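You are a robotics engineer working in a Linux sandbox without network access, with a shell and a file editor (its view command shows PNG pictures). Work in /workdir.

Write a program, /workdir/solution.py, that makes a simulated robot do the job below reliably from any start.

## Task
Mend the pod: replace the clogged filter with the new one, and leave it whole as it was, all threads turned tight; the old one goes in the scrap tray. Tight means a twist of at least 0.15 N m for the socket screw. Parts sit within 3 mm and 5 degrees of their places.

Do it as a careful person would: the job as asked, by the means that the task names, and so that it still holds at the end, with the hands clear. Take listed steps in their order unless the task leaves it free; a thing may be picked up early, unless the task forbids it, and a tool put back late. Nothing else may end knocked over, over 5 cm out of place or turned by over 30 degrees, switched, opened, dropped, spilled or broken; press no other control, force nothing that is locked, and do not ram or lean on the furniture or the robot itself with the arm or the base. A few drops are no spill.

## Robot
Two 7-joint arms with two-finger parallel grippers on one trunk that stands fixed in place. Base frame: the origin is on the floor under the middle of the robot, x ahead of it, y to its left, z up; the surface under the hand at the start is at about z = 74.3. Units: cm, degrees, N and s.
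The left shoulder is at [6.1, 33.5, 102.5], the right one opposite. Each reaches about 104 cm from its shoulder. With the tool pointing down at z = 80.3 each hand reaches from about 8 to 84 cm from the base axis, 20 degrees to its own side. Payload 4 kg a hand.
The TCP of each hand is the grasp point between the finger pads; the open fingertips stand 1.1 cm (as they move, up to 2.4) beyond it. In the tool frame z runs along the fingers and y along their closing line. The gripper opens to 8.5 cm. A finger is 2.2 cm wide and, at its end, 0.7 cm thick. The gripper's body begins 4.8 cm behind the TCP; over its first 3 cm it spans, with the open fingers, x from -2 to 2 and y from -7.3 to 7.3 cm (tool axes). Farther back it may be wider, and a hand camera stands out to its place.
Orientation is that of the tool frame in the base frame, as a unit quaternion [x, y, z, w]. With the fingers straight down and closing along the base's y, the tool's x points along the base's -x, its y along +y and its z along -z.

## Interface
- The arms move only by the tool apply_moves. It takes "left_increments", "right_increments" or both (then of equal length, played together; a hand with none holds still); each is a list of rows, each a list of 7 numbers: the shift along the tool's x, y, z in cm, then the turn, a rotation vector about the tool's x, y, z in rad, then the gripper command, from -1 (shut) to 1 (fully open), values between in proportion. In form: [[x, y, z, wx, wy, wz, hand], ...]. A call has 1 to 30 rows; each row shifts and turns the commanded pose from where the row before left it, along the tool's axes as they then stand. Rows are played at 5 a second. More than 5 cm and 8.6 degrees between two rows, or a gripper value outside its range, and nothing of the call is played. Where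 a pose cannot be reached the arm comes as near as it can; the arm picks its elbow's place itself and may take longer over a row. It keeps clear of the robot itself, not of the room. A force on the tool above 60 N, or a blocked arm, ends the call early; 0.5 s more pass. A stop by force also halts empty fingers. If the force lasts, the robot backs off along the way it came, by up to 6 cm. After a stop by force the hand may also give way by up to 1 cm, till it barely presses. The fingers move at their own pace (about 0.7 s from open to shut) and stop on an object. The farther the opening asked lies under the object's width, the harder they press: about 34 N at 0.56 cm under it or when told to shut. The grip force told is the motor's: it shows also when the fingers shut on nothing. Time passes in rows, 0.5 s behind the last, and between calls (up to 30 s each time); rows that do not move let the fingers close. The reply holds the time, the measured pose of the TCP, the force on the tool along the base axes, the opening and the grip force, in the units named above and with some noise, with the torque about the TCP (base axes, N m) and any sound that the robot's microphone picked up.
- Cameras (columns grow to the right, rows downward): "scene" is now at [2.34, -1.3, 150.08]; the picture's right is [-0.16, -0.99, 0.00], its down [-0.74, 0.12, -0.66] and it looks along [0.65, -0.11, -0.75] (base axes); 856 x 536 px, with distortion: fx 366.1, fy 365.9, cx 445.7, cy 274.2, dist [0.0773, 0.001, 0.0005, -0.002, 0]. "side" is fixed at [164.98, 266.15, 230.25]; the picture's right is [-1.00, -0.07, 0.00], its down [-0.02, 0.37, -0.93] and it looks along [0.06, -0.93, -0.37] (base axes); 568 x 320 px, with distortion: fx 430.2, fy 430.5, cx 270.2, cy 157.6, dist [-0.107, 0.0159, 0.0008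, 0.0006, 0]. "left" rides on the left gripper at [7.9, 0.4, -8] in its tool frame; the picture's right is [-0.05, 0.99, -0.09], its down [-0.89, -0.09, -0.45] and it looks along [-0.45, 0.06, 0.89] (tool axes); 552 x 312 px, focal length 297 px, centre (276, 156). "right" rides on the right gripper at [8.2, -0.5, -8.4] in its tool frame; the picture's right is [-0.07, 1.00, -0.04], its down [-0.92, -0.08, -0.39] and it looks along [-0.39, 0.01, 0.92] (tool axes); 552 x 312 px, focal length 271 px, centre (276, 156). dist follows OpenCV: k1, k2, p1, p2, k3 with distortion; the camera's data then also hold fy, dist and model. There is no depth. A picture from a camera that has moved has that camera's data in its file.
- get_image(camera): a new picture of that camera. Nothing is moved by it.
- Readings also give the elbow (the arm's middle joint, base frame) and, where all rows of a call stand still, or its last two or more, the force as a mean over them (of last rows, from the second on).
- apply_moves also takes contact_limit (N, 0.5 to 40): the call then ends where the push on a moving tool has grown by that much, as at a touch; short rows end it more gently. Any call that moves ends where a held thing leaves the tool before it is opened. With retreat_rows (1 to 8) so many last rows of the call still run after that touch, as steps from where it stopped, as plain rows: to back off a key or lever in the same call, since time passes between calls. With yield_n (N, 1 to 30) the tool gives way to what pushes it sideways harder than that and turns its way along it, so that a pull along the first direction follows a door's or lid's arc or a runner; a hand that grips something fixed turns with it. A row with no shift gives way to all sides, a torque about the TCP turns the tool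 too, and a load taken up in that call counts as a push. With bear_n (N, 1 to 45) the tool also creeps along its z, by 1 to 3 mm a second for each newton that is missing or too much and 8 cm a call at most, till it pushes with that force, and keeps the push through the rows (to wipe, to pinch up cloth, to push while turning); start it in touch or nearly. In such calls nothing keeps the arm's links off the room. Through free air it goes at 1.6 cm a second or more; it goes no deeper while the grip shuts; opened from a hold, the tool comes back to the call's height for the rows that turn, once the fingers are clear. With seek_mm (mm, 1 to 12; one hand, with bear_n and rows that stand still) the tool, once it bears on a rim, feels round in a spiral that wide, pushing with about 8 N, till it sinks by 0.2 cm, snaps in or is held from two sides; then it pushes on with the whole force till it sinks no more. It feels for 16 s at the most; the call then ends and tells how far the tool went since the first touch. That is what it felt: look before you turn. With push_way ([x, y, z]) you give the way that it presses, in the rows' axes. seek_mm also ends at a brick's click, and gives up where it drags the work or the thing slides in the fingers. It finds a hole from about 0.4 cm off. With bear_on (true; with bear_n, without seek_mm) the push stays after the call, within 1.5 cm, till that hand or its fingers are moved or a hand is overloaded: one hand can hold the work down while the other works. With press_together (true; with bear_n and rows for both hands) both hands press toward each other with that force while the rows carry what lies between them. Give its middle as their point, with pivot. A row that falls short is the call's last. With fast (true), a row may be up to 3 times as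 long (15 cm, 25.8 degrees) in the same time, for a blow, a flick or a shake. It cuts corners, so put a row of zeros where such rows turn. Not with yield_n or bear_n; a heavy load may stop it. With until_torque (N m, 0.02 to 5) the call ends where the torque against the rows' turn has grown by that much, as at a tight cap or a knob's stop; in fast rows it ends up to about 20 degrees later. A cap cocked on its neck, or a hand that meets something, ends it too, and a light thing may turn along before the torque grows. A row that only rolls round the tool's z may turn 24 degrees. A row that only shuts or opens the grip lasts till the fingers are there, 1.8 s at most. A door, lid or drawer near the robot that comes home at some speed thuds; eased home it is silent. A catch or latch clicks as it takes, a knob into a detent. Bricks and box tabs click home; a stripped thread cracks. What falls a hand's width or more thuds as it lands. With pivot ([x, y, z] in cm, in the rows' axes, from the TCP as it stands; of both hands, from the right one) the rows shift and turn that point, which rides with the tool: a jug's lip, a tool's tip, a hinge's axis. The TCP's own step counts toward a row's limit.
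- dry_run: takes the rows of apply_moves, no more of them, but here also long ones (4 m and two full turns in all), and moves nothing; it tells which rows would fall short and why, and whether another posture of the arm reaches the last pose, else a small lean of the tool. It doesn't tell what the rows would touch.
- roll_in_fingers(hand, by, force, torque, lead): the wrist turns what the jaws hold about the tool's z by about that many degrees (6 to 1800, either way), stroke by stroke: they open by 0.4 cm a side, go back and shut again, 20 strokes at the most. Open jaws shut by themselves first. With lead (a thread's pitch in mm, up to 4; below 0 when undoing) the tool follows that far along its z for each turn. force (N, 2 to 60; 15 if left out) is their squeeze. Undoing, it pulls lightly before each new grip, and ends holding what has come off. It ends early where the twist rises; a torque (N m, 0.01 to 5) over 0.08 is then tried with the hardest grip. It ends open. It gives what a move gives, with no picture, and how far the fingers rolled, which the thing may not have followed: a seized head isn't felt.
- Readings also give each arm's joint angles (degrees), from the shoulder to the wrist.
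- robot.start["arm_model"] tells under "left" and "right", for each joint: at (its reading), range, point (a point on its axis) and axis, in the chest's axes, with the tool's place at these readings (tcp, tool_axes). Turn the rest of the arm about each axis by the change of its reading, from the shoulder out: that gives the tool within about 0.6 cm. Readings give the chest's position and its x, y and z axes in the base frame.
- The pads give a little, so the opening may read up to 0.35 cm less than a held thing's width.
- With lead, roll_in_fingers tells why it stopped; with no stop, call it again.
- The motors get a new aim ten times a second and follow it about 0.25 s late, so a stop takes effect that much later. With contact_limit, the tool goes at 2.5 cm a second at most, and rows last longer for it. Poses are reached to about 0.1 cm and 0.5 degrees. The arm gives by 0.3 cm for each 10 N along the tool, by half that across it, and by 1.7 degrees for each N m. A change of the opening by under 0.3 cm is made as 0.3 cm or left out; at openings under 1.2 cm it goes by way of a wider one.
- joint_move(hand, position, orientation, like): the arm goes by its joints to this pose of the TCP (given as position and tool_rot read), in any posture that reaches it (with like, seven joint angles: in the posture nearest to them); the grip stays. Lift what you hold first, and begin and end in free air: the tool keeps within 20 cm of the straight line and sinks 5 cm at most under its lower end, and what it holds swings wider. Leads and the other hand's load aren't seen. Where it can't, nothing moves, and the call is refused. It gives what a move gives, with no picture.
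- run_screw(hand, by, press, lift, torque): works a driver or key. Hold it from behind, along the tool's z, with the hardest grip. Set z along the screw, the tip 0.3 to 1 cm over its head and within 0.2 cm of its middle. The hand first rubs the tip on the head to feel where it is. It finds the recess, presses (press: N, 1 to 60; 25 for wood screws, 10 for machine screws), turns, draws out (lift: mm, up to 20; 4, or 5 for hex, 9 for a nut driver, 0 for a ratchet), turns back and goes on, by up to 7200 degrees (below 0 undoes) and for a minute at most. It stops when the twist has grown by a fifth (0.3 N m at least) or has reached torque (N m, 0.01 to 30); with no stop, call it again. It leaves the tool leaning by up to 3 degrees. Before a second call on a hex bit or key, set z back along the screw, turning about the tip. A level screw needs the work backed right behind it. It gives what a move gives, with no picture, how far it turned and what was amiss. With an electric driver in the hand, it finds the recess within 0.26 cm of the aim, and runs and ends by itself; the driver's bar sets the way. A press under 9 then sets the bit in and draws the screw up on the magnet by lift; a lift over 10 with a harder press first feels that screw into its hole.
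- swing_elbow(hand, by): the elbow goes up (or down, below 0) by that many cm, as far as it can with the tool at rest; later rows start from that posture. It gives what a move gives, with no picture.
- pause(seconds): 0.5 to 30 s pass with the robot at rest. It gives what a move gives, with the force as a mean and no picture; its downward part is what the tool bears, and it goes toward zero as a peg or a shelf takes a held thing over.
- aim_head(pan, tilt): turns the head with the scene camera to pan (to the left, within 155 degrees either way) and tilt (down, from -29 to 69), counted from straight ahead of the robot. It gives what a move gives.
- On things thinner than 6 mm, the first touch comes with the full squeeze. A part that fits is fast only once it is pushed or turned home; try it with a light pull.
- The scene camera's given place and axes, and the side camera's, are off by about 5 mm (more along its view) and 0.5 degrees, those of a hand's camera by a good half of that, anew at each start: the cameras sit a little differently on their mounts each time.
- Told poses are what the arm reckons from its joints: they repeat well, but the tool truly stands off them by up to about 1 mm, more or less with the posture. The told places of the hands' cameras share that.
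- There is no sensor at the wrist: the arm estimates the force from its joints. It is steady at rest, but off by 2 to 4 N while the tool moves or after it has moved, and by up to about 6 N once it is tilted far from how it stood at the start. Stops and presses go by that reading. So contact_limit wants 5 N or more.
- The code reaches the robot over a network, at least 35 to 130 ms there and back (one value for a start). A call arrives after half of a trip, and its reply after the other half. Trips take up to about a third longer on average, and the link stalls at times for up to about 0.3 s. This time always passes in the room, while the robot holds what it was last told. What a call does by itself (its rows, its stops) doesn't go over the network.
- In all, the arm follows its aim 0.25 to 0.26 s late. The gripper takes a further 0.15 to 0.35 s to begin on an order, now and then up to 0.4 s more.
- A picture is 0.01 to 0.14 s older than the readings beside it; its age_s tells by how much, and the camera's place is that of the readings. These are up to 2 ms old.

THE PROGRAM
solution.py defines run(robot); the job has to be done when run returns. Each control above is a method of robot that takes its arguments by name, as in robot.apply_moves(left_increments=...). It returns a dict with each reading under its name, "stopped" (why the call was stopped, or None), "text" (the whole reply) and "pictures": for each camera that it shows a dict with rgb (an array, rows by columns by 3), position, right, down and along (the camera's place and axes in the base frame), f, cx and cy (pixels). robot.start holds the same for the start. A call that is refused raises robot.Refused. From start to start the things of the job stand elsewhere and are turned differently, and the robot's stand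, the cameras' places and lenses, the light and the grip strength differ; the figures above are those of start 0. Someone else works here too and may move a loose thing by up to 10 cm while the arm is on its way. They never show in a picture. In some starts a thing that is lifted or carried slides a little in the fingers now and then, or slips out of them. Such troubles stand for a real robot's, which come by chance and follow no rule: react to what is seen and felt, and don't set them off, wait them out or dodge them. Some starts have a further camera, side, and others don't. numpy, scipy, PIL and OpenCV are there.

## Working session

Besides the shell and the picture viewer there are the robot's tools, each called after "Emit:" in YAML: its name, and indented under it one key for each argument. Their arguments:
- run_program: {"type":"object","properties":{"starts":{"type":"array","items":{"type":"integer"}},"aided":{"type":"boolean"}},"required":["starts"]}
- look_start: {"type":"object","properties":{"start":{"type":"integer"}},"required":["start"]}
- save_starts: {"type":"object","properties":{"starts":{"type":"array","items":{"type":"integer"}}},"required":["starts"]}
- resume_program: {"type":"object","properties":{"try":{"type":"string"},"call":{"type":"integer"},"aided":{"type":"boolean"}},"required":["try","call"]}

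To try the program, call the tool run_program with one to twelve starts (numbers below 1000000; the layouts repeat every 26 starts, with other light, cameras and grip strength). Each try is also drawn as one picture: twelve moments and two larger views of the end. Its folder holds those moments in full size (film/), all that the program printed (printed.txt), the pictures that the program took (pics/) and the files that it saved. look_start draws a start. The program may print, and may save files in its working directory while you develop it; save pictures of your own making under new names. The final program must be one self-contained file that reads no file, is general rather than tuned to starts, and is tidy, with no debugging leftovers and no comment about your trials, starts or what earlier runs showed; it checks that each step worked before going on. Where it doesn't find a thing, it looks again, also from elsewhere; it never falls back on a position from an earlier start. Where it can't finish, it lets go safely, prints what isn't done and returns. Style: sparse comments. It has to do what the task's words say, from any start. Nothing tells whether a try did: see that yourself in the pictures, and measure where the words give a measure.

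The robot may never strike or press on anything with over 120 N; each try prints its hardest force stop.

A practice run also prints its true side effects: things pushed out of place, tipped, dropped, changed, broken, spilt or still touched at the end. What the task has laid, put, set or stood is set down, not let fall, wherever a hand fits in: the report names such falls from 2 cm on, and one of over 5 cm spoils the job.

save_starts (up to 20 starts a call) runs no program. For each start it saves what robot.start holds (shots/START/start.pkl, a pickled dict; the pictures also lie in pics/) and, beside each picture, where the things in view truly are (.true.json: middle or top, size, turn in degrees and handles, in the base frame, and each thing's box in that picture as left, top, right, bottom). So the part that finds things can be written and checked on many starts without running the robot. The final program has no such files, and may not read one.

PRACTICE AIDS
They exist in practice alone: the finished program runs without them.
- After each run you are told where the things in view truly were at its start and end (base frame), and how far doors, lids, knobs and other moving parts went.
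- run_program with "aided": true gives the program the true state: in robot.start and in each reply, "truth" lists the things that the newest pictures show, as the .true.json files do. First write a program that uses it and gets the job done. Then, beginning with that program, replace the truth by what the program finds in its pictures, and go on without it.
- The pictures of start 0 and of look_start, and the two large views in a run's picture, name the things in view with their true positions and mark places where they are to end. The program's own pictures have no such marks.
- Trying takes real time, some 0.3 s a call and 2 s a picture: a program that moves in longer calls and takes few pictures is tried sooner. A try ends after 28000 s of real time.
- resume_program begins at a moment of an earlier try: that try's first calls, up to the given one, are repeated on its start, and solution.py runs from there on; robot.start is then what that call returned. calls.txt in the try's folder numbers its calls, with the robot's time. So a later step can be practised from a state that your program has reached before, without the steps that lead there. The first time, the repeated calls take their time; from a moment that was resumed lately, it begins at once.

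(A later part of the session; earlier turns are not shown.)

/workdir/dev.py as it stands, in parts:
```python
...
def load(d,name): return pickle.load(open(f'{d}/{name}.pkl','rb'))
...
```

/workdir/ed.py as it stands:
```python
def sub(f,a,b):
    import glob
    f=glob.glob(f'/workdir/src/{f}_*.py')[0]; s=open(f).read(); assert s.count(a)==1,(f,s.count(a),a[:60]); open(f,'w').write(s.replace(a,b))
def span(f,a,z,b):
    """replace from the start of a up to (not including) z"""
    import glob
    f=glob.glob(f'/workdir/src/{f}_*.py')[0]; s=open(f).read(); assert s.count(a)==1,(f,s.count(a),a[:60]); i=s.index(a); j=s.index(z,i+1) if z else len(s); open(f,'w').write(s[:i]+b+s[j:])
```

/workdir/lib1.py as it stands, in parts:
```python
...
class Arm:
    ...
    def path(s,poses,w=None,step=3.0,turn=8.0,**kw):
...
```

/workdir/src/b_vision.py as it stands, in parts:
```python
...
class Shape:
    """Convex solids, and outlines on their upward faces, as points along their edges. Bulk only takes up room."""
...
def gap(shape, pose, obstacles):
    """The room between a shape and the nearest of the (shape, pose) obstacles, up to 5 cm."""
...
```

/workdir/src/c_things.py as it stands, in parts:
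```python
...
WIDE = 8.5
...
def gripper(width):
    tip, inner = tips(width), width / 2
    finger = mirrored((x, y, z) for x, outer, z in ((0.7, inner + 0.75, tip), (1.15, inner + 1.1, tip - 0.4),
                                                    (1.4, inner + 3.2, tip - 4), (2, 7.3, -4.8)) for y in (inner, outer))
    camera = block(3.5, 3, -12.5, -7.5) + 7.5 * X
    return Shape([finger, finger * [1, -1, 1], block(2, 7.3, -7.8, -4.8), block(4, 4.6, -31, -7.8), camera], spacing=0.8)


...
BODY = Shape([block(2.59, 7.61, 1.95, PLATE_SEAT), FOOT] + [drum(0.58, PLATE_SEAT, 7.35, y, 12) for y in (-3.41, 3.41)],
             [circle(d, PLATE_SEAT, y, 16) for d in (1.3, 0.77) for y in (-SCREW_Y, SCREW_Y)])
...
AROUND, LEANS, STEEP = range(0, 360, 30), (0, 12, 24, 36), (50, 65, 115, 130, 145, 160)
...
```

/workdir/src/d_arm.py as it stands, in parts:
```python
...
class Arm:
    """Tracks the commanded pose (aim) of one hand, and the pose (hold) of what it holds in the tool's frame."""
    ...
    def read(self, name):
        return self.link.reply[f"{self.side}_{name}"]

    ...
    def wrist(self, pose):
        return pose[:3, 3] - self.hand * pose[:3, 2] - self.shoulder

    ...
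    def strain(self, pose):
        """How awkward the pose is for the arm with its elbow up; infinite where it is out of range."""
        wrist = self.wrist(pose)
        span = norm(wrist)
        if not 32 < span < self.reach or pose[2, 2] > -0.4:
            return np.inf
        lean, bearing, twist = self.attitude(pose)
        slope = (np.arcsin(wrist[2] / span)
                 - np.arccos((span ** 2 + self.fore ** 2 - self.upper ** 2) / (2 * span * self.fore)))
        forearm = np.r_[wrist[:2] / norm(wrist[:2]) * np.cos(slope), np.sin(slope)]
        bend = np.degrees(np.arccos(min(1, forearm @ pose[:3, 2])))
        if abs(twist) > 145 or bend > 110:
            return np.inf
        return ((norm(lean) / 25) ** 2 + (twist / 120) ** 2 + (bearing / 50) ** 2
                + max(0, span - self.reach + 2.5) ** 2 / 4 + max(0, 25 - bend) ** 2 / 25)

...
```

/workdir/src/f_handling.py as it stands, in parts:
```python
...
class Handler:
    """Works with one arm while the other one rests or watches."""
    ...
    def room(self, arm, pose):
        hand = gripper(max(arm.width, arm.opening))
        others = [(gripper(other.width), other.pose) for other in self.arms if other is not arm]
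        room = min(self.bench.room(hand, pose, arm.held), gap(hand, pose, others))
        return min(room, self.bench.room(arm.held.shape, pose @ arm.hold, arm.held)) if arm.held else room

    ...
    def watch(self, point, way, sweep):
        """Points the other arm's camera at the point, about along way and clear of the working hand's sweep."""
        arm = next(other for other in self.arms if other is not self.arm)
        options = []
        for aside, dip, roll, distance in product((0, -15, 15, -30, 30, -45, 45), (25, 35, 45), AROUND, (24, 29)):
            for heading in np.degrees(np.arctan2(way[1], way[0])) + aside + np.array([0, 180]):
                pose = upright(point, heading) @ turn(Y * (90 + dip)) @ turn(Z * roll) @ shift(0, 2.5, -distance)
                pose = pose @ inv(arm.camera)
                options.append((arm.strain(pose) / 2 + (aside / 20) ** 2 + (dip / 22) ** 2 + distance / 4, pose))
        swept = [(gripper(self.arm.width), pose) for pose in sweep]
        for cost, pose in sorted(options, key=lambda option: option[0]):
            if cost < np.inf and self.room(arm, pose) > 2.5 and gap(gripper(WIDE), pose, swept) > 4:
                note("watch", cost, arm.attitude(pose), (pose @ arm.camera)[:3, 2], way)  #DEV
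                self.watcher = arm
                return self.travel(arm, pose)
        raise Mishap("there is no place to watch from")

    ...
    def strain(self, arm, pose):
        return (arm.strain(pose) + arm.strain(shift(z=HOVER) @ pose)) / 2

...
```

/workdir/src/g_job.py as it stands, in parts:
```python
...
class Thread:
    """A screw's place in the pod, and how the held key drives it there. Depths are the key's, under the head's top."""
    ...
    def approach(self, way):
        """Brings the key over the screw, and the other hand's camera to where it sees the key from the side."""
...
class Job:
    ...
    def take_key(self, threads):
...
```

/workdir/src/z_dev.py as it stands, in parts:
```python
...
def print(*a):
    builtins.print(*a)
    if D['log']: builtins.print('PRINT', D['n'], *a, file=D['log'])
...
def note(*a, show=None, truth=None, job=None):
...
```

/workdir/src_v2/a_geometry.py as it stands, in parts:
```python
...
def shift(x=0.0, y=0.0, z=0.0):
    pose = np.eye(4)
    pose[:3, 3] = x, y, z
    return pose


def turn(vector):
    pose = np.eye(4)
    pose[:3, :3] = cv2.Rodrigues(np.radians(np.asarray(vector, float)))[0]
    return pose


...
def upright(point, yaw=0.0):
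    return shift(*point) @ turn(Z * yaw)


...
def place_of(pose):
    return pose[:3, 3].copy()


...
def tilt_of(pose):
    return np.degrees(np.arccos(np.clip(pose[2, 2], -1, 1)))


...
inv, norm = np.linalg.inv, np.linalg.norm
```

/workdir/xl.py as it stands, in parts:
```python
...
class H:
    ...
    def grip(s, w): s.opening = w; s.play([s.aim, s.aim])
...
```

```bash
cd /workdir && python3 - <<'EOF'
from ed import *
span('f','        for aside, dip, roll, distance in','                note("watch"','''        for side, aside, dip, roll, distance in product((0, 180), range(-45, 46, 15), (15, 25, 35, 45), AROUND, (24, 28, 32)):
            heading = np.degrees(np.arctan2(way[1], way[0])) + side + aside
            pose = upright(point, heading) @ turn(Y * (90 + dip)) @ turn(Z * roll) @ shift(0, 2.5, -distance) @ inv(arm.camera)
            options.append((arm.strain(pose) / 2 + (aside / 20) ** 2 + (dip / 25) ** 2 + distance / 4, pose))
        swept = [(gripper(self.arm.width), pose) for pose in sweep]
        for cost, pose in sorted(options, key=lambda option: option[0]):
            if cost < np.inf and self.room(arm, pose) > 3 and gap(gripper(WIDE), pose, swept) > 3:
''')
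sub('d','abs(twist) > 145 or bend > 110','abs(twist) > 150 or bend > 110')
sub('d','pose[2, 2] > -0.4','pose[2, 2] > -0.15')
EOF
cat > t4.py <<'EOF'
import sys,pickle,time; sys.path.insert(0,'src')
from g_job import *
import f_handling as F, g_job as G
np.set_printoptions(precision=1,suppress=True)
class R: start=pickle.load(open('shots/1/start.pkl','rb'))
def nt(*a,**k):
    if a[0]=='watch': print('%.0f lean%.0f tw%.0f dip%.0f as%.0f'%(a[1],norm(a[2][0]),a[2][2],-np.degrees(np.arcsin(a[3][2])),np.degrees(np.arccos(abs(a[3][:2]@a[4][:2])/norm(a[3][:2])))),end=' ')
F.note=G.note=nt
Arm.pose=property(lambda s:s.__dict__.get('aim',np.eye(4) if 0 else None) if 'aim' in s.__dict__ else (shift(*s.read('position'))@turn(np.degrees(Rotation.from_quat(s.read('tool_rot')).as_rotvec()))))
def tv(s,arm,goal):
    arm.aim=goal
    if not arm.held: print('d%.0f sp%.0f'%(norm(place_of(goal@arm.camera-s.arm.aim@s.arm.hold@shift(z=3))),norm(arm.wrist(goal))),end=' | ')
Handler.travel=tv; Thread.gauge=lambda *a:0
def tk(s,thing,arm,grip): s.arm=arm; arm.held=thing; arm.hold=inv(grip.pose); arm.opening=2.2; print(arm.side[0],round(180-tilt_of(grip.pose)),end=': ')
Handler.take=tk; Arm.width=property(lambda s:s.opening)
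for x,y,yaw in((69.9,-2.7,-10),(70.6,-9.2,-8),(72,3,0),(71,13.7,10),(71.2,26.5,14),(64,23,9)):
    j=Job(R); h=j.handler; b=h.bench; b.pod.pose=upright((x,y,74.3),yaw); b.pod.shape=BODY; b.plate.pose=b.pod.pose@shift(z=6.2); b.rack.pose=b.pod.pose@shift(-.5,26); b.key.pose=b.rack.pose@shift(0,4.5,.6)
    b.leaflet.pose=b.pod.pose@shift(14); b.leaflet.shape=Shape([np.array([(x, y, z) for x, z in ((0, 0), (19, 0), (17, 28)) for y in (-40,20)])])
    for a in h.arms: a.aim=a.home
    j.take_key(j.threads)
    for t in j.threads:
        for way in (1,-1):
            try: t.approach(way)
            except Mishap as m: print('NONE',end=' | ')
            if h.watcher: h.watcher.aim=h.watcher.home
    print()
EOF
time python3 t4.py
```

```text
l 24: 11 lean51 tw124 dip15 as0 d28 sp46 | 10 lean53 tw-53 dip15 as15 d28 sp69 | 11 lean51 tw125 dip15 as15 d28 sp38 | 10 lean51 tw-99 dip15 as0 d28 sp54 | 
l 24: 10 lean51 tw130 dip15 as0 d28 sp42 | 10 lean53 tw-48 dip15 as15 d28 sp70 | 11 lean51 tw-138 dip15 as15 d28 sp36 | 10 lean51 tw-83 dip15 as0 d28 sp64 | 
l 24: 11 lean51 tw121 dip15 as0 d28 sp51 | 10 lean53 tw-58 dip15 as15 d28 sp70 | 11 lean51 tw140 dip15 as15 d28 sp40 | 10 lean51 tw-95 dip15 as0 d28 sp63 | 
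l 12: 11 lean51 tw90 dip15 as0 d28 sp72 | 11 lean51 tw90 dip15 as0 d28 sp72 | 11 lean51 tw138 dip15 as0 d28 sp45 | 11 lean62 tw-21 dip15 as15 d28 sp70 | 
l 0: 12 lean56 tw69 dip15 as15 d28 sp70 | 11 lean51 tw128 dip15 as15 d28 sp62 | 11 lean56 tw64 dip15 as15 d28 sp67 | 11 lean51 tw146 dip15 as0 d28 sp51 | 
l 0: 12 lean56 tw65 dip15 as15 d28 sp65 | 11 lean51 tw147 dip15 as0 d28 sp50 | 11 lean74 tw11 dip15 as0 d24 sp70 | 11 lean51 tw124 dip15 as0 d28 sp49 | 
real	0m4.452s
user	0m4.401s
sys	0m0.056s
```

```bash
cd /workdir && wc -l src/*.py && cat src/a_geometry.py src/b_vision.py src/c_things.py
```

```text
   70 src/a_geometry.py
  228 src/b_vision.py
  125 src/c_things.py
  224 src/d_arm.py
  170 src/e_bench.py
  329 src/f_handling.py
  311 src/g_job.py
  204 src/old_vision.py
   52 src/z_dev.py
 1713 total
"""Replaces the clogged filter of the vacuum pod. Lengths in cm, angles in degrees; poses are 4 x 4 matrices."""
from collections import namedtuple
from contextlib import suppress
from copy import copy
from functools import cache
from itertools import chain, product

import cv2
import numpy as np
from scipy.spatial import ConvexHull
from scipy.spatial.transform import Rotation

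X, Y, Z = np.eye(3)


# ---------------------------------------------------------------- geometry

def shift(x=0.0, y=0.0, z=0.0):
    pose = np.eye(4)
    pose[:3, 3] = x, y, z
    return pose


def turn(vector):
    pose = np.eye(4)
    pose[:3, :3] = cv2.Rodrigues(np.radians(np.asarray(vector, float)))[0]
    return pose


def turn_of(pose):
    return np.degrees(Rotation.from_matrix(pose[:3, :3]).as_rotvec())


def turn_about(point, vector):
    return shift(*point) @ turn(vector) @ shift(*-np.asarray(point))


def upright(point, yaw=0.0):
    return shift(*point) @ turn(Z * yaw)


def nudge(step):
    return shift(*step[:3]) @ turn(step[3:])


def step_of(pose):
    return np.r_[pose[:3, 3], turn_of(pose)]


def carry(pose, points):
    return np.asarray(points) @ pose[:3, :3].T + pose[:3, 3]


def place_of(pose):
    return pose[:3, 3].copy()


def yaw_of(pose):
    return np.degrees(np.arctan2(-pose[0, 1], pose[1, 1]))


def tilt_of(pose):
    return np.degrees(np.arccos(np.clip(pose[2, 2], -1, 1)))


def wrap(angle, period=360.0):
    return (angle + period / 2) % period - period / 2


inv, norm = np.linalg.inv, np.linalg.norm
from a_geometry import *
# ---------------------------------------------------------------- shapes and their edges in pictures

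def block(half_x, half_y, low, high):
    return np.array(list(product((-half_x, half_x), (-half_y, half_y), (low, high))), float)


def circle(diameter, z, y=0.0, sides=24):
    angles = np.arange(sides) * 2 * np.pi / sides
    radius = diameter / 2 / np.cos(np.pi / sides)
    return np.c_[radius * np.cos(angles), y + radius * np.sin(angles), np.full(sides, z)]


def drum(diameter, low, high, y=0.0, sides=24):
    return np.r_[circle(diameter, low, y, sides), circle(diameter, high, y, sides)]


def grid(half, step):
    ticks = np.arange(-round(half / step), round(half / step) + 1) * step
    return np.array([(x, y, 0.0) for x in ticks for y in ticks])


class Shape:
    """Convex solids, and outlines on their upward faces, as points along their edges. Bulk only takes up room."""

    def __init__(self, solids, outlines=(), spacing=0.5, bulk=()):
        self.solids = [*solids, *bulk]
        self.corners = np.concatenate(self.solids)
        self.middle = (solids[0].min(0) + solids[0].max(0)) / 2
        self.core = self.middle + 0.75 * (solids[0] - self.middle)
        self.size = norm(np.ptp(self.corners, axis=0))
        hulls = [ConvexHull(corners) for corners in self.solids]
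        self.planes = [np.unique(hull.equations.round(6), axis=0) for hull in hulls]
        edges = [(a, b, Z, Z, True) for loop in outlines for a, b in zip(loop, np.roll(loop, 1, 0))]
        for corners, hull in zip(solids, hulls):
            for i, others in enumerate(hull.neighbors):
                for j in others[others > i]:
                    first, second = hull.equations[[i, j], :3]
                    if first @ second < 0.9999:
                        a, b = corners[np.intersect1d(hull.simplices[i], hull.simplices[j])]
                        edges.append((a, b, first, second, first @ second < 0.8))
        samples = []
        for a, b, first, second, sharp in edges:
            count = int(np.ceil(norm(b - a) / spacing))
            samples += [np.r_[a + (b - a) * (k + 0.5) / count, (b - a) / norm(b - a), first, second, sharp]
                        for k in range(count)]
        samples = np.array(samples)
        self.points, self.ways = samples[:, :3], samples[:, 3:6]
        self.faces, self.sharp = samples[:, 6:12].reshape(-1, 2, 3), samples[:, 12] > 0

    def distance(self, points, most=5.0):
        """About how far the nearest of the points is from the shape; negative inside."""
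        near = points[((points > self.corners.min(0) - most) & (points < self.corners.max(0) + most)).all(1)]
        return min((near @ planes[:, :3].T + planes[:, 3]).max(1).min(initial=most) for planes in self.planes)

    def hides(self, points, eye):
        hidden = np.zeros(len(points), bool)
        for planes in self.planes:
            depth = points @ planes[:, :3].T + planes[:, 3] + 0.01
            slope = (eye - points) @ planes[:, :3].T + 1e-12
            crossing = -depth / slope
            enter = np.where(slope < 0, crossing, 0).max(1, initial=0)
            hidden |= enter < np.where(slope > 0, crossing, 1).min(1, initial=1)
        return hidden

    def edges_from(self, eye):
        facing = np.einsum("ijk,ik->ij", self.faces, eye - self.points) > 0
        chosen = np.flatnonzero(np.where(self.sharp, facing.any(1), facing[:, 0] != facing[:, 1]))
        return chosen[~self.hides(self.points[chosen], eye)]


def gap(shape, pose, obstacles):
    """The room between a shape and the nearest of the (shape, pose) obstacles, up to 5 cm."""
    room = 5.0
    for other, other_pose in obstacles:
        relative = inv(other_pose) @ pose
        distance = other.distance(carry(relative, np.r_[shape.points, shape.corners]))
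        if distance < 5:
            room = min(room, distance, shape.distance(carry(inv(relative), other.points)))
    return room


def sample(image, pixels):
    flat = pixels.clip(-99, 9999).reshape(len(pixels), -1, 2).astype(np.float32)
    return cv2.remap(image, flat, None, cv2.INTER_LINEAR).reshape(*pixels.shape[:-1], -1)


class View:
    """A picture, its camera's pose, and the (shape, pose) screens that may stand in the way."""

    def __init__(self, picture):
        self.rgb = picture["rgb"]  #DEV
        self.image = cv2.GaussianBlur(picture["rgb"].astype(np.float32), (0, 0), 0.7)
        self.size = np.array(self.image.shape[1::-1])
        self.camera = shift(*picture["position"])
        axes = np.c_[picture["right"], picture["down"], picture["along"]]
        self.camera[:3, :3] = Rotation.from_matrix(axes).as_matrix()
        self.focal = np.array([picture["f"], picture.get("fy") or picture["f"]])
        self.centre = np.array([picture["cx"], picture["cy"]]) - 0.5
        self.lens = picture.get("dist")
        self.hands, self.screens, self.grains = [], [], {}

    def project(self, points, camera=None):
        local = carry(inv(self.camera if camera is None else camera), points)
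        depth = np.maximum(local[..., 2], 0.5)
        x, y = local[..., 0] / depth, local[..., 1] / depth
        if self.lens is not None:
            k1, k2, p1, p2, k3 = self.lens[:5]
            r2 = np.minimum(x * x + y * y, 3)
            gain = 1 + r2 * (k1 + r2 * (k2 + r2 * k3))
            x, y = (x * gain + 2 * p1 * x * y + p2 * (r2 + 2 * x * x),
                    y * gain + 2 * p2 * x * y + p1 * (r2 + 2 * y * y))
        return np.stack([x, y], -1) * self.focal + self.centre

    def on_level(self, pixels, z):
        flat = (np.asarray(pixels, float).reshape(-1, 2) - self.centre) / self.focal
        if self.lens is not None:
            flat = cv2.undistortPoints(flat[:, None], np.eye(3), np.asarray(self.lens, float))[:, 0]
        rays = np.c_[flat, np.ones(len(flat))] @ self.camera[:3, :3].T
        return place_of(self.camera) + rays * (z - self.camera[2, 3]) / np.minimum(rays[:, 2:], -0.01)

    def scale(self, pose):
        """Pixels to the centimetre at that place."""
        return self.focal[0] / max(carry(inv(self.camera), place_of(pose))[2], 5)

    def sees(self, points):
        pixels = self.project(points)
        free = ((pixels > 3) & (pixels < self.size - 4)).all(-1)
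        for shape, pose in self.screens:
            back = inv(pose)
            free[free] = ~shape.hides(carry(back, points[free]), carry(back, place_of(self.camera)))
        return free

    def silhouette(self, corners):
        outline = cv2.convexHull(self.project(corners).clip(-9999, 9999).round().astype(np.int32))
        return cv2.fillConvexPoly(np.zeros(self.size[::-1], np.uint8), outline, 1)

    def edges(self, shape, pose):
        """The shape's visible edge points, their pixels and normals, and their share of those facing the camera."""
        facing = shape.edges_from(carry(inv(pose), place_of(self.camera)))
        chosen = facing[self.sees(carry(pose, shape.points[facing]))]
        points = shape.points[chosen]
        pixels = self.project(carry(pose, points))
        along = self.project(carry(pose, points + 0.01 * shape.ways[chosen])) - pixels
        normals = along[:, ::-1] * [1, -1] / (norm(along, axis=1, keepdims=True) + 1e-12)
        return points, pixels, normals, len(chosen) / max(len(facing), 1)

    def grain(self, blur):
        """Edge direction at each pixel as a doubled angle; its length is near 1 on a clear edge."""
        if blur not in self.grains:
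            if blur:
                self.grains[blur] = cv2.GaussianBlur(self.grain(0), (0, 0), blur)
            else:
                log = np.log(self.image + 25)
                gx, gy = cv2.Scharr(log, -1, 1, 0) / 32, cv2.Scharr(log, -1, 0, 1) / 32
                xx, xy, yy = (gx * gx).sum(2), (gx * gy).sum(2), (gy * gy).sum(2)
                self.grains[0] = np.dstack([xx - yy, 2 * xy]) / (xx + yy + 0.05 ** 2)[..., None]
        return self.grains[blur]

    def slide(self, shape, pose, offsets, blur=0):
        """How well the edges match (0 to 1) for the best of the pose's copies shifted by the offsets, and that copy."""
        points, _, normals, share = self.edges(shape, pose)
        if len(points) < 12:
            return 0.0, pose
        every = len(points) * len(offsets) // 200000 + 1
        across, down = normals[::every].T
        grain = sample(self.grain(round(blur)), self.project(carry(pose, points[::every]) + offsets[:, None]))
        scores = (grain * np.c_[across ** 2 - down ** 2, 2 * across * down]).sum(2).mean(1) * min(1.0, share / 0.4)
        return scores.max(), shift(*offsets[scores.argmax()]) @ pose

    def match(self, shape, pose):
        return self.slide(shape, pose, np.zeros((1, 3)))[0]

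    def nearest_edges(self, pixels, normals, reach):
        """Offset along each normal to the likeliest edge, and how clear that edge is."""
        steps = np.arange(-np.ceil(reach) - 1, np.ceil(reach) + 1.1, 0.5)
        lines = pixels[:, None] + steps[:, None] * normals[:, None]
        side = (normals[:, ::-1] * [1, -1])[:, None]
        profile = sum(sample(self.image, (lines + k * side).clip(0, self.size - 1)) for k in (-1, 0, 1)) / 3
        slope = norm(profile[:, 2:] - profile[:, :-2], axis=2)
        before, here, after = slope[:, :-2], slope[:, 1:-1], slope[:, 2:]
        contrast = here / (profile[:, 2:-2].mean(2) + 25)
        clear = np.where((here >= before) & (here > after), contrast ** 2 / (contrast ** 2 + 0.07 ** 2), 0)
        best = np.arange(len(pixels)), np.argmax(clear * np.exp(-(steps[2:-2] / reach) ** 2), 1)
        peak = (before - after)[best] / np.minimum((before - 2 * here + after)[best], -1e-6)
        return steps[2:-2][best[1]] + 0.25 * peak.clip(-1, 1), clear[best]

    def hues(self, table):
        """Redness, blueness and brightness of each pixel, as logarithms and relative to the table top."""
        spots = self.on_level(list(product(range(5, self.size[0], 12), range(5, self.size[1], 12))), table)
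        spots = spots[self.sees(spots) & within_work(spots)]
        red, green, blue = np.log(self.image + 12).transpose(2, 0, 1)
        hues = np.dstack([red - green, blue - green, green])
        return hues - np.median(sample(hues, self.project(spots)) if len(spots) else hues.reshape(-1, 3), 0)


def within_work(points):
    return (points[..., 0] > 38) & (abs(points[..., 1]) < 72) & (norm(points[..., :2] * [1, 0.8], axis=-1) < 105)


def fit(views, shape, pose, freedom, frame=None, reach=6):
    """Moves the pose until the shape's edges lie on those that the pictures show within reach pixels.

    freedom holds the expected errors along and about the axes of frame, by default a level one at the pose.
    """
    frame = shift(*place_of(pose)) if frame is None else frame
    pose = inv(frame) @ pose
    ways = np.diag(freedom)[np.flatnonzero(freedom)]
    state = np.zeros(len(ways))
    for reach in np.geomspace(max(reach, 2), 1.5, 4 + int(2 * np.log(max(reach, 2)))):
        now = frame @ nudge(state @ ways) @ pose
        nearby = [frame @ nudge(state @ ways + 1e-3 * way) @ pose for way in ways]
        rows = []
        for view in views:
            points, pixels, normals, _ = view.edges(shape, now)
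            if len(points):
                slopes = [((view.project(carry(near, points)) - pixels) * normals).sum(1) * 1e3 for near in nearby]
                rows.append(np.array([*view.nearest_edges(pixels, normals, reach), *slopes]))
        if not rows:
            break
        rows = np.concatenate(rows, 1)
        offsets, clear, slopes = rows[0], rows[1], rows[2:]
        step = np.zeros(len(ways))
        for _ in range(4):
            weighted = slopes * clear / (1 + ((step @ slopes - offsets) / (0.5 * reach)) ** 2) ** 2
            step = np.linalg.solve(weighted @ slopes.T + np.eye(len(ways)), weighted @ offsets - state)
        state += step
    return frame @ nudge(state @ ways) @ pose
from b_vision import *
# ---------------------------------------------------------------- the gripper and the things of the job

SCREW_Y, SHANK, SCREW_TOP, SOCKET, LEAD, THREAD = 6.32, 1.3, 2.1, 0.5, 0.125, 0.5  # THREAD is the engaged length
FILTER_SEAT, PLATE_SEAT, VALVE_SEAT, FLANGE = 4.6, 6.2, 7.1, 0.8
RACK_HOLES, RACK_FLOOR, RACK_TOP, TRAY_FLOOR = (4.5, -1.0, -5.0), 0.6, 5.0, 0.4
WIDE = 8.5


def tips(width):
    """How far the fingertips stand beyond the TCP at this opening."""
    return np.sqrt(5.7 ** 2 - (width / 2 - 0.55) ** 2) - 3.25


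def mirrored(points):
    return np.array([(side * x, y, z) for x, y, z in points for side in (-1, 1)])


@cache
def gripper(width):
    tip, inner = tips(width), width / 2
    finger = mirrored((x, y, z) for x, outer, z in ((0.7, inner + 0.75, tip), (1.15, inner + 1.1, tip - 0.4),
                                                    (1.4, inner + 3.2, tip - 4), (2, 7.3, -4.8)) for y in (inner, outer))
    camera = block(3.5, 3, -12.5, -7.5) + 7.5 * X
    return Shape([finger, finger * [1, -1, 1], block(2, 7.3, -7.8, -4.8), block(4, 4.6, -31, -7.8), camera], spacing=0.8)


@cache
def fingers(width):
    return Shape(gripper(width).solids[:2], spacing=5)


PAD_OUTLINE = (1.093, -2.662), (1.093, 0.652), (0.964, 0.953), (0.663, 1.082)
OPEN_PADS = Shape([mirrored((x, side * y, z) for x, z in PAD_OUTLINE for y in layer)
                   for layer in ((4.287, 4.439), (4.439, 4.957)) for side in (-1, 1)], spacing=0.2)

FOOT = block(4.15, 12.95, 0, 1.95)
CLOSED_POD = Shape([block(2.585, 7.61, 1.95, 7.0), block(2.555, 4.76, 7.0, 9.45), FOOT])
BODY = Shape([block(2.59, 7.61, 1.95, PLATE_SEAT), FOOT] + [drum(0.58, PLATE_SEAT, 7.35, y, 12) for y in (-3.41, 3.41)],
             [circle(d, PLATE_SEAT, y, 16) for d in (1.3, 0.77) for y in (-SCREW_Y, SCREW_Y)])
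PLATE = Shape([block(2.585, 7.61, 0, FLANGE), block(2.555, 4.76, FLANGE, 3.25)], spacing=0.4)
SCREW = Shape([drum(1.3, SHANK, SCREW_TOP, sides=16)], [circle(0.77, SCREW_TOP, sides=12)], 0.14,
              bulk=[drum(0.8, 0, SHANK, sides=8)])
FILTER = Shape([np.r_[drum(3.0, 2.28, 2.86), circle(2.72, 3.0)], drum(2.9, 0.55, 2.28),
                np.r_[circle(2.4, 0), circle(3.0, 0.55)]], [circle(1.66, 3.0)], 0.4)
VALVE = Shape([np.r_[drum(2.29, 0.55, 1.37), circle(2.0, 1.51)], drum(1.5, 0, 0.55, sides=12),
               np.r_[drum(0.58, 1.51, 2.55, sides=12), circle(0.35, 2.8, sides=12)]], spacing=0.32)
HANDLE_SECTION = [(a * y, b * z) for y, z in ((1.1, 0.71), (0.71, 1.1)) for a in (-1, 1) for b in (-1, 1)]
KEY = Shape([mirrored((x, k * y, 10.3 + k * z) for x, k in ((3.42, 1), (3.81, 0.65)) for y, z in HANDLE_SECTION),
             drum(0.66, 0, 9.2, sides=12)], spacing=0.3)
RACK = Shape([block(2.5, 7.0, 0, RACK_TOP)], [circle(0.82, RACK_TOP, y, 12) for y in RACK_HOLES])

Grip = namedtuple("Grip", "pose width opening squeeze")


def downward(yaw=0.0, pitch=0.0):
    return turn(Z * yaw) @ turn(Y * -pitch) @ turn(X * 180)


def pinches(height, depth, width, yaws, pitches, corner=0.0, squeeze=None):
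    """Grips on a thing's axis at this height and this far behind the fingertips, when pitched nearer a pad's corner."""
    return [Grip(shift(z=height) @ downward(yaw, pitch)
                 @ shift(x=corner * np.clip(pitch / 25, -1, 1), z=depth - tips(width)),
                 width, min(width + 1.6, WIDE), width - 0.55 if squeeze is None else squeeze)
            for yaw in yaws for pitch in sorted({side * p for p in pitches for side in (-1, 1)})]


def resting(shape, vector):
    return shift(z=-carry(turn(vector), shape.corners)[:, 2].min()) @ turn(vector)


class Thing:
    """A part with its colour test, the ways it can lie and be held, and where it is (None while not known)."""

    def __init__(self, name, shape, tint, grips=(), lying=(), is_round=False):
        self.name, self.shape, self.tint, self.grips, self.is_round = name, shape, tint, grips, is_round
        self.rests = [np.eye(4)] + [resting(shape, vector) for vector in lying]
        self.pose = self.last_seen = self.origin = None

    def spins(self, pose):
        return self.is_round and abs(pose[2, 2]) > 0.9

    def lose(self):
        self.last_seen, self.pose = self.pose, None


def is_green(red, blue, light):
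    return red < -0.3


def is_grey_green(red, blue, light):
    return (red < -0.16) & (red > -0.45) & (light < 0.1)


def is_red(red, blue, light):
    return (red > 0.35) & (blue > -0.3)


def is_white(red, blue, light):
    return (blue - red > 0.09) & (red > -0.24) & (light > -0.8)


def is_yellow(red, blue, light):
    return blue < -0.2


def is_brown(red, blue, light):
    return (red - blue > 0.12) & (red > 0.04) & (red < 0.45)


def is_steel(red, blue, light):
    return (blue - red > 0.07) & (red > -0.35)


def is_table(red, blue, light):
    return (abs(red) < 0.08) & (blue < 0.08) & (blue > -0.25) & (light > -0.5)


AROUND, LEANS, STEEP = range(0, 360, 30), (0, 12, 24, 36), (50, 65, 115, 130, 145, 160)
FILTER_GRIPS = pinches(2.5, 0.6, 3.0, AROUND, LEANS, 0.5) + pinches(1.6, 0.6, 3.0, AROUND, STEEP)
VALVE_GRIPS = pinches(1.35, 0.6, 2.3, AROUND, LEANS, 0.5) + pinches(1.35, 0.5, 2.3, AROUND, (48, 60), 0.6)
PLATE_GRIPS = pinches(2.0, 1.3, 5.2, (90, -90), LEANS)
SCREW_GRIPS = pinches(1.75, 0.3, 1.3, AROUND, LEANS + (48,), 0.6)
KEY_GRIPS = pinches(10.3, 2.1, 2.2, (0, 180), LEANS + (44,), squeeze=0.0)
KEY_END_GRIPS = pinches(10.3, 0.3, 7.6, (90, -90), (35, 50, 65), squeeze=0.0)
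```

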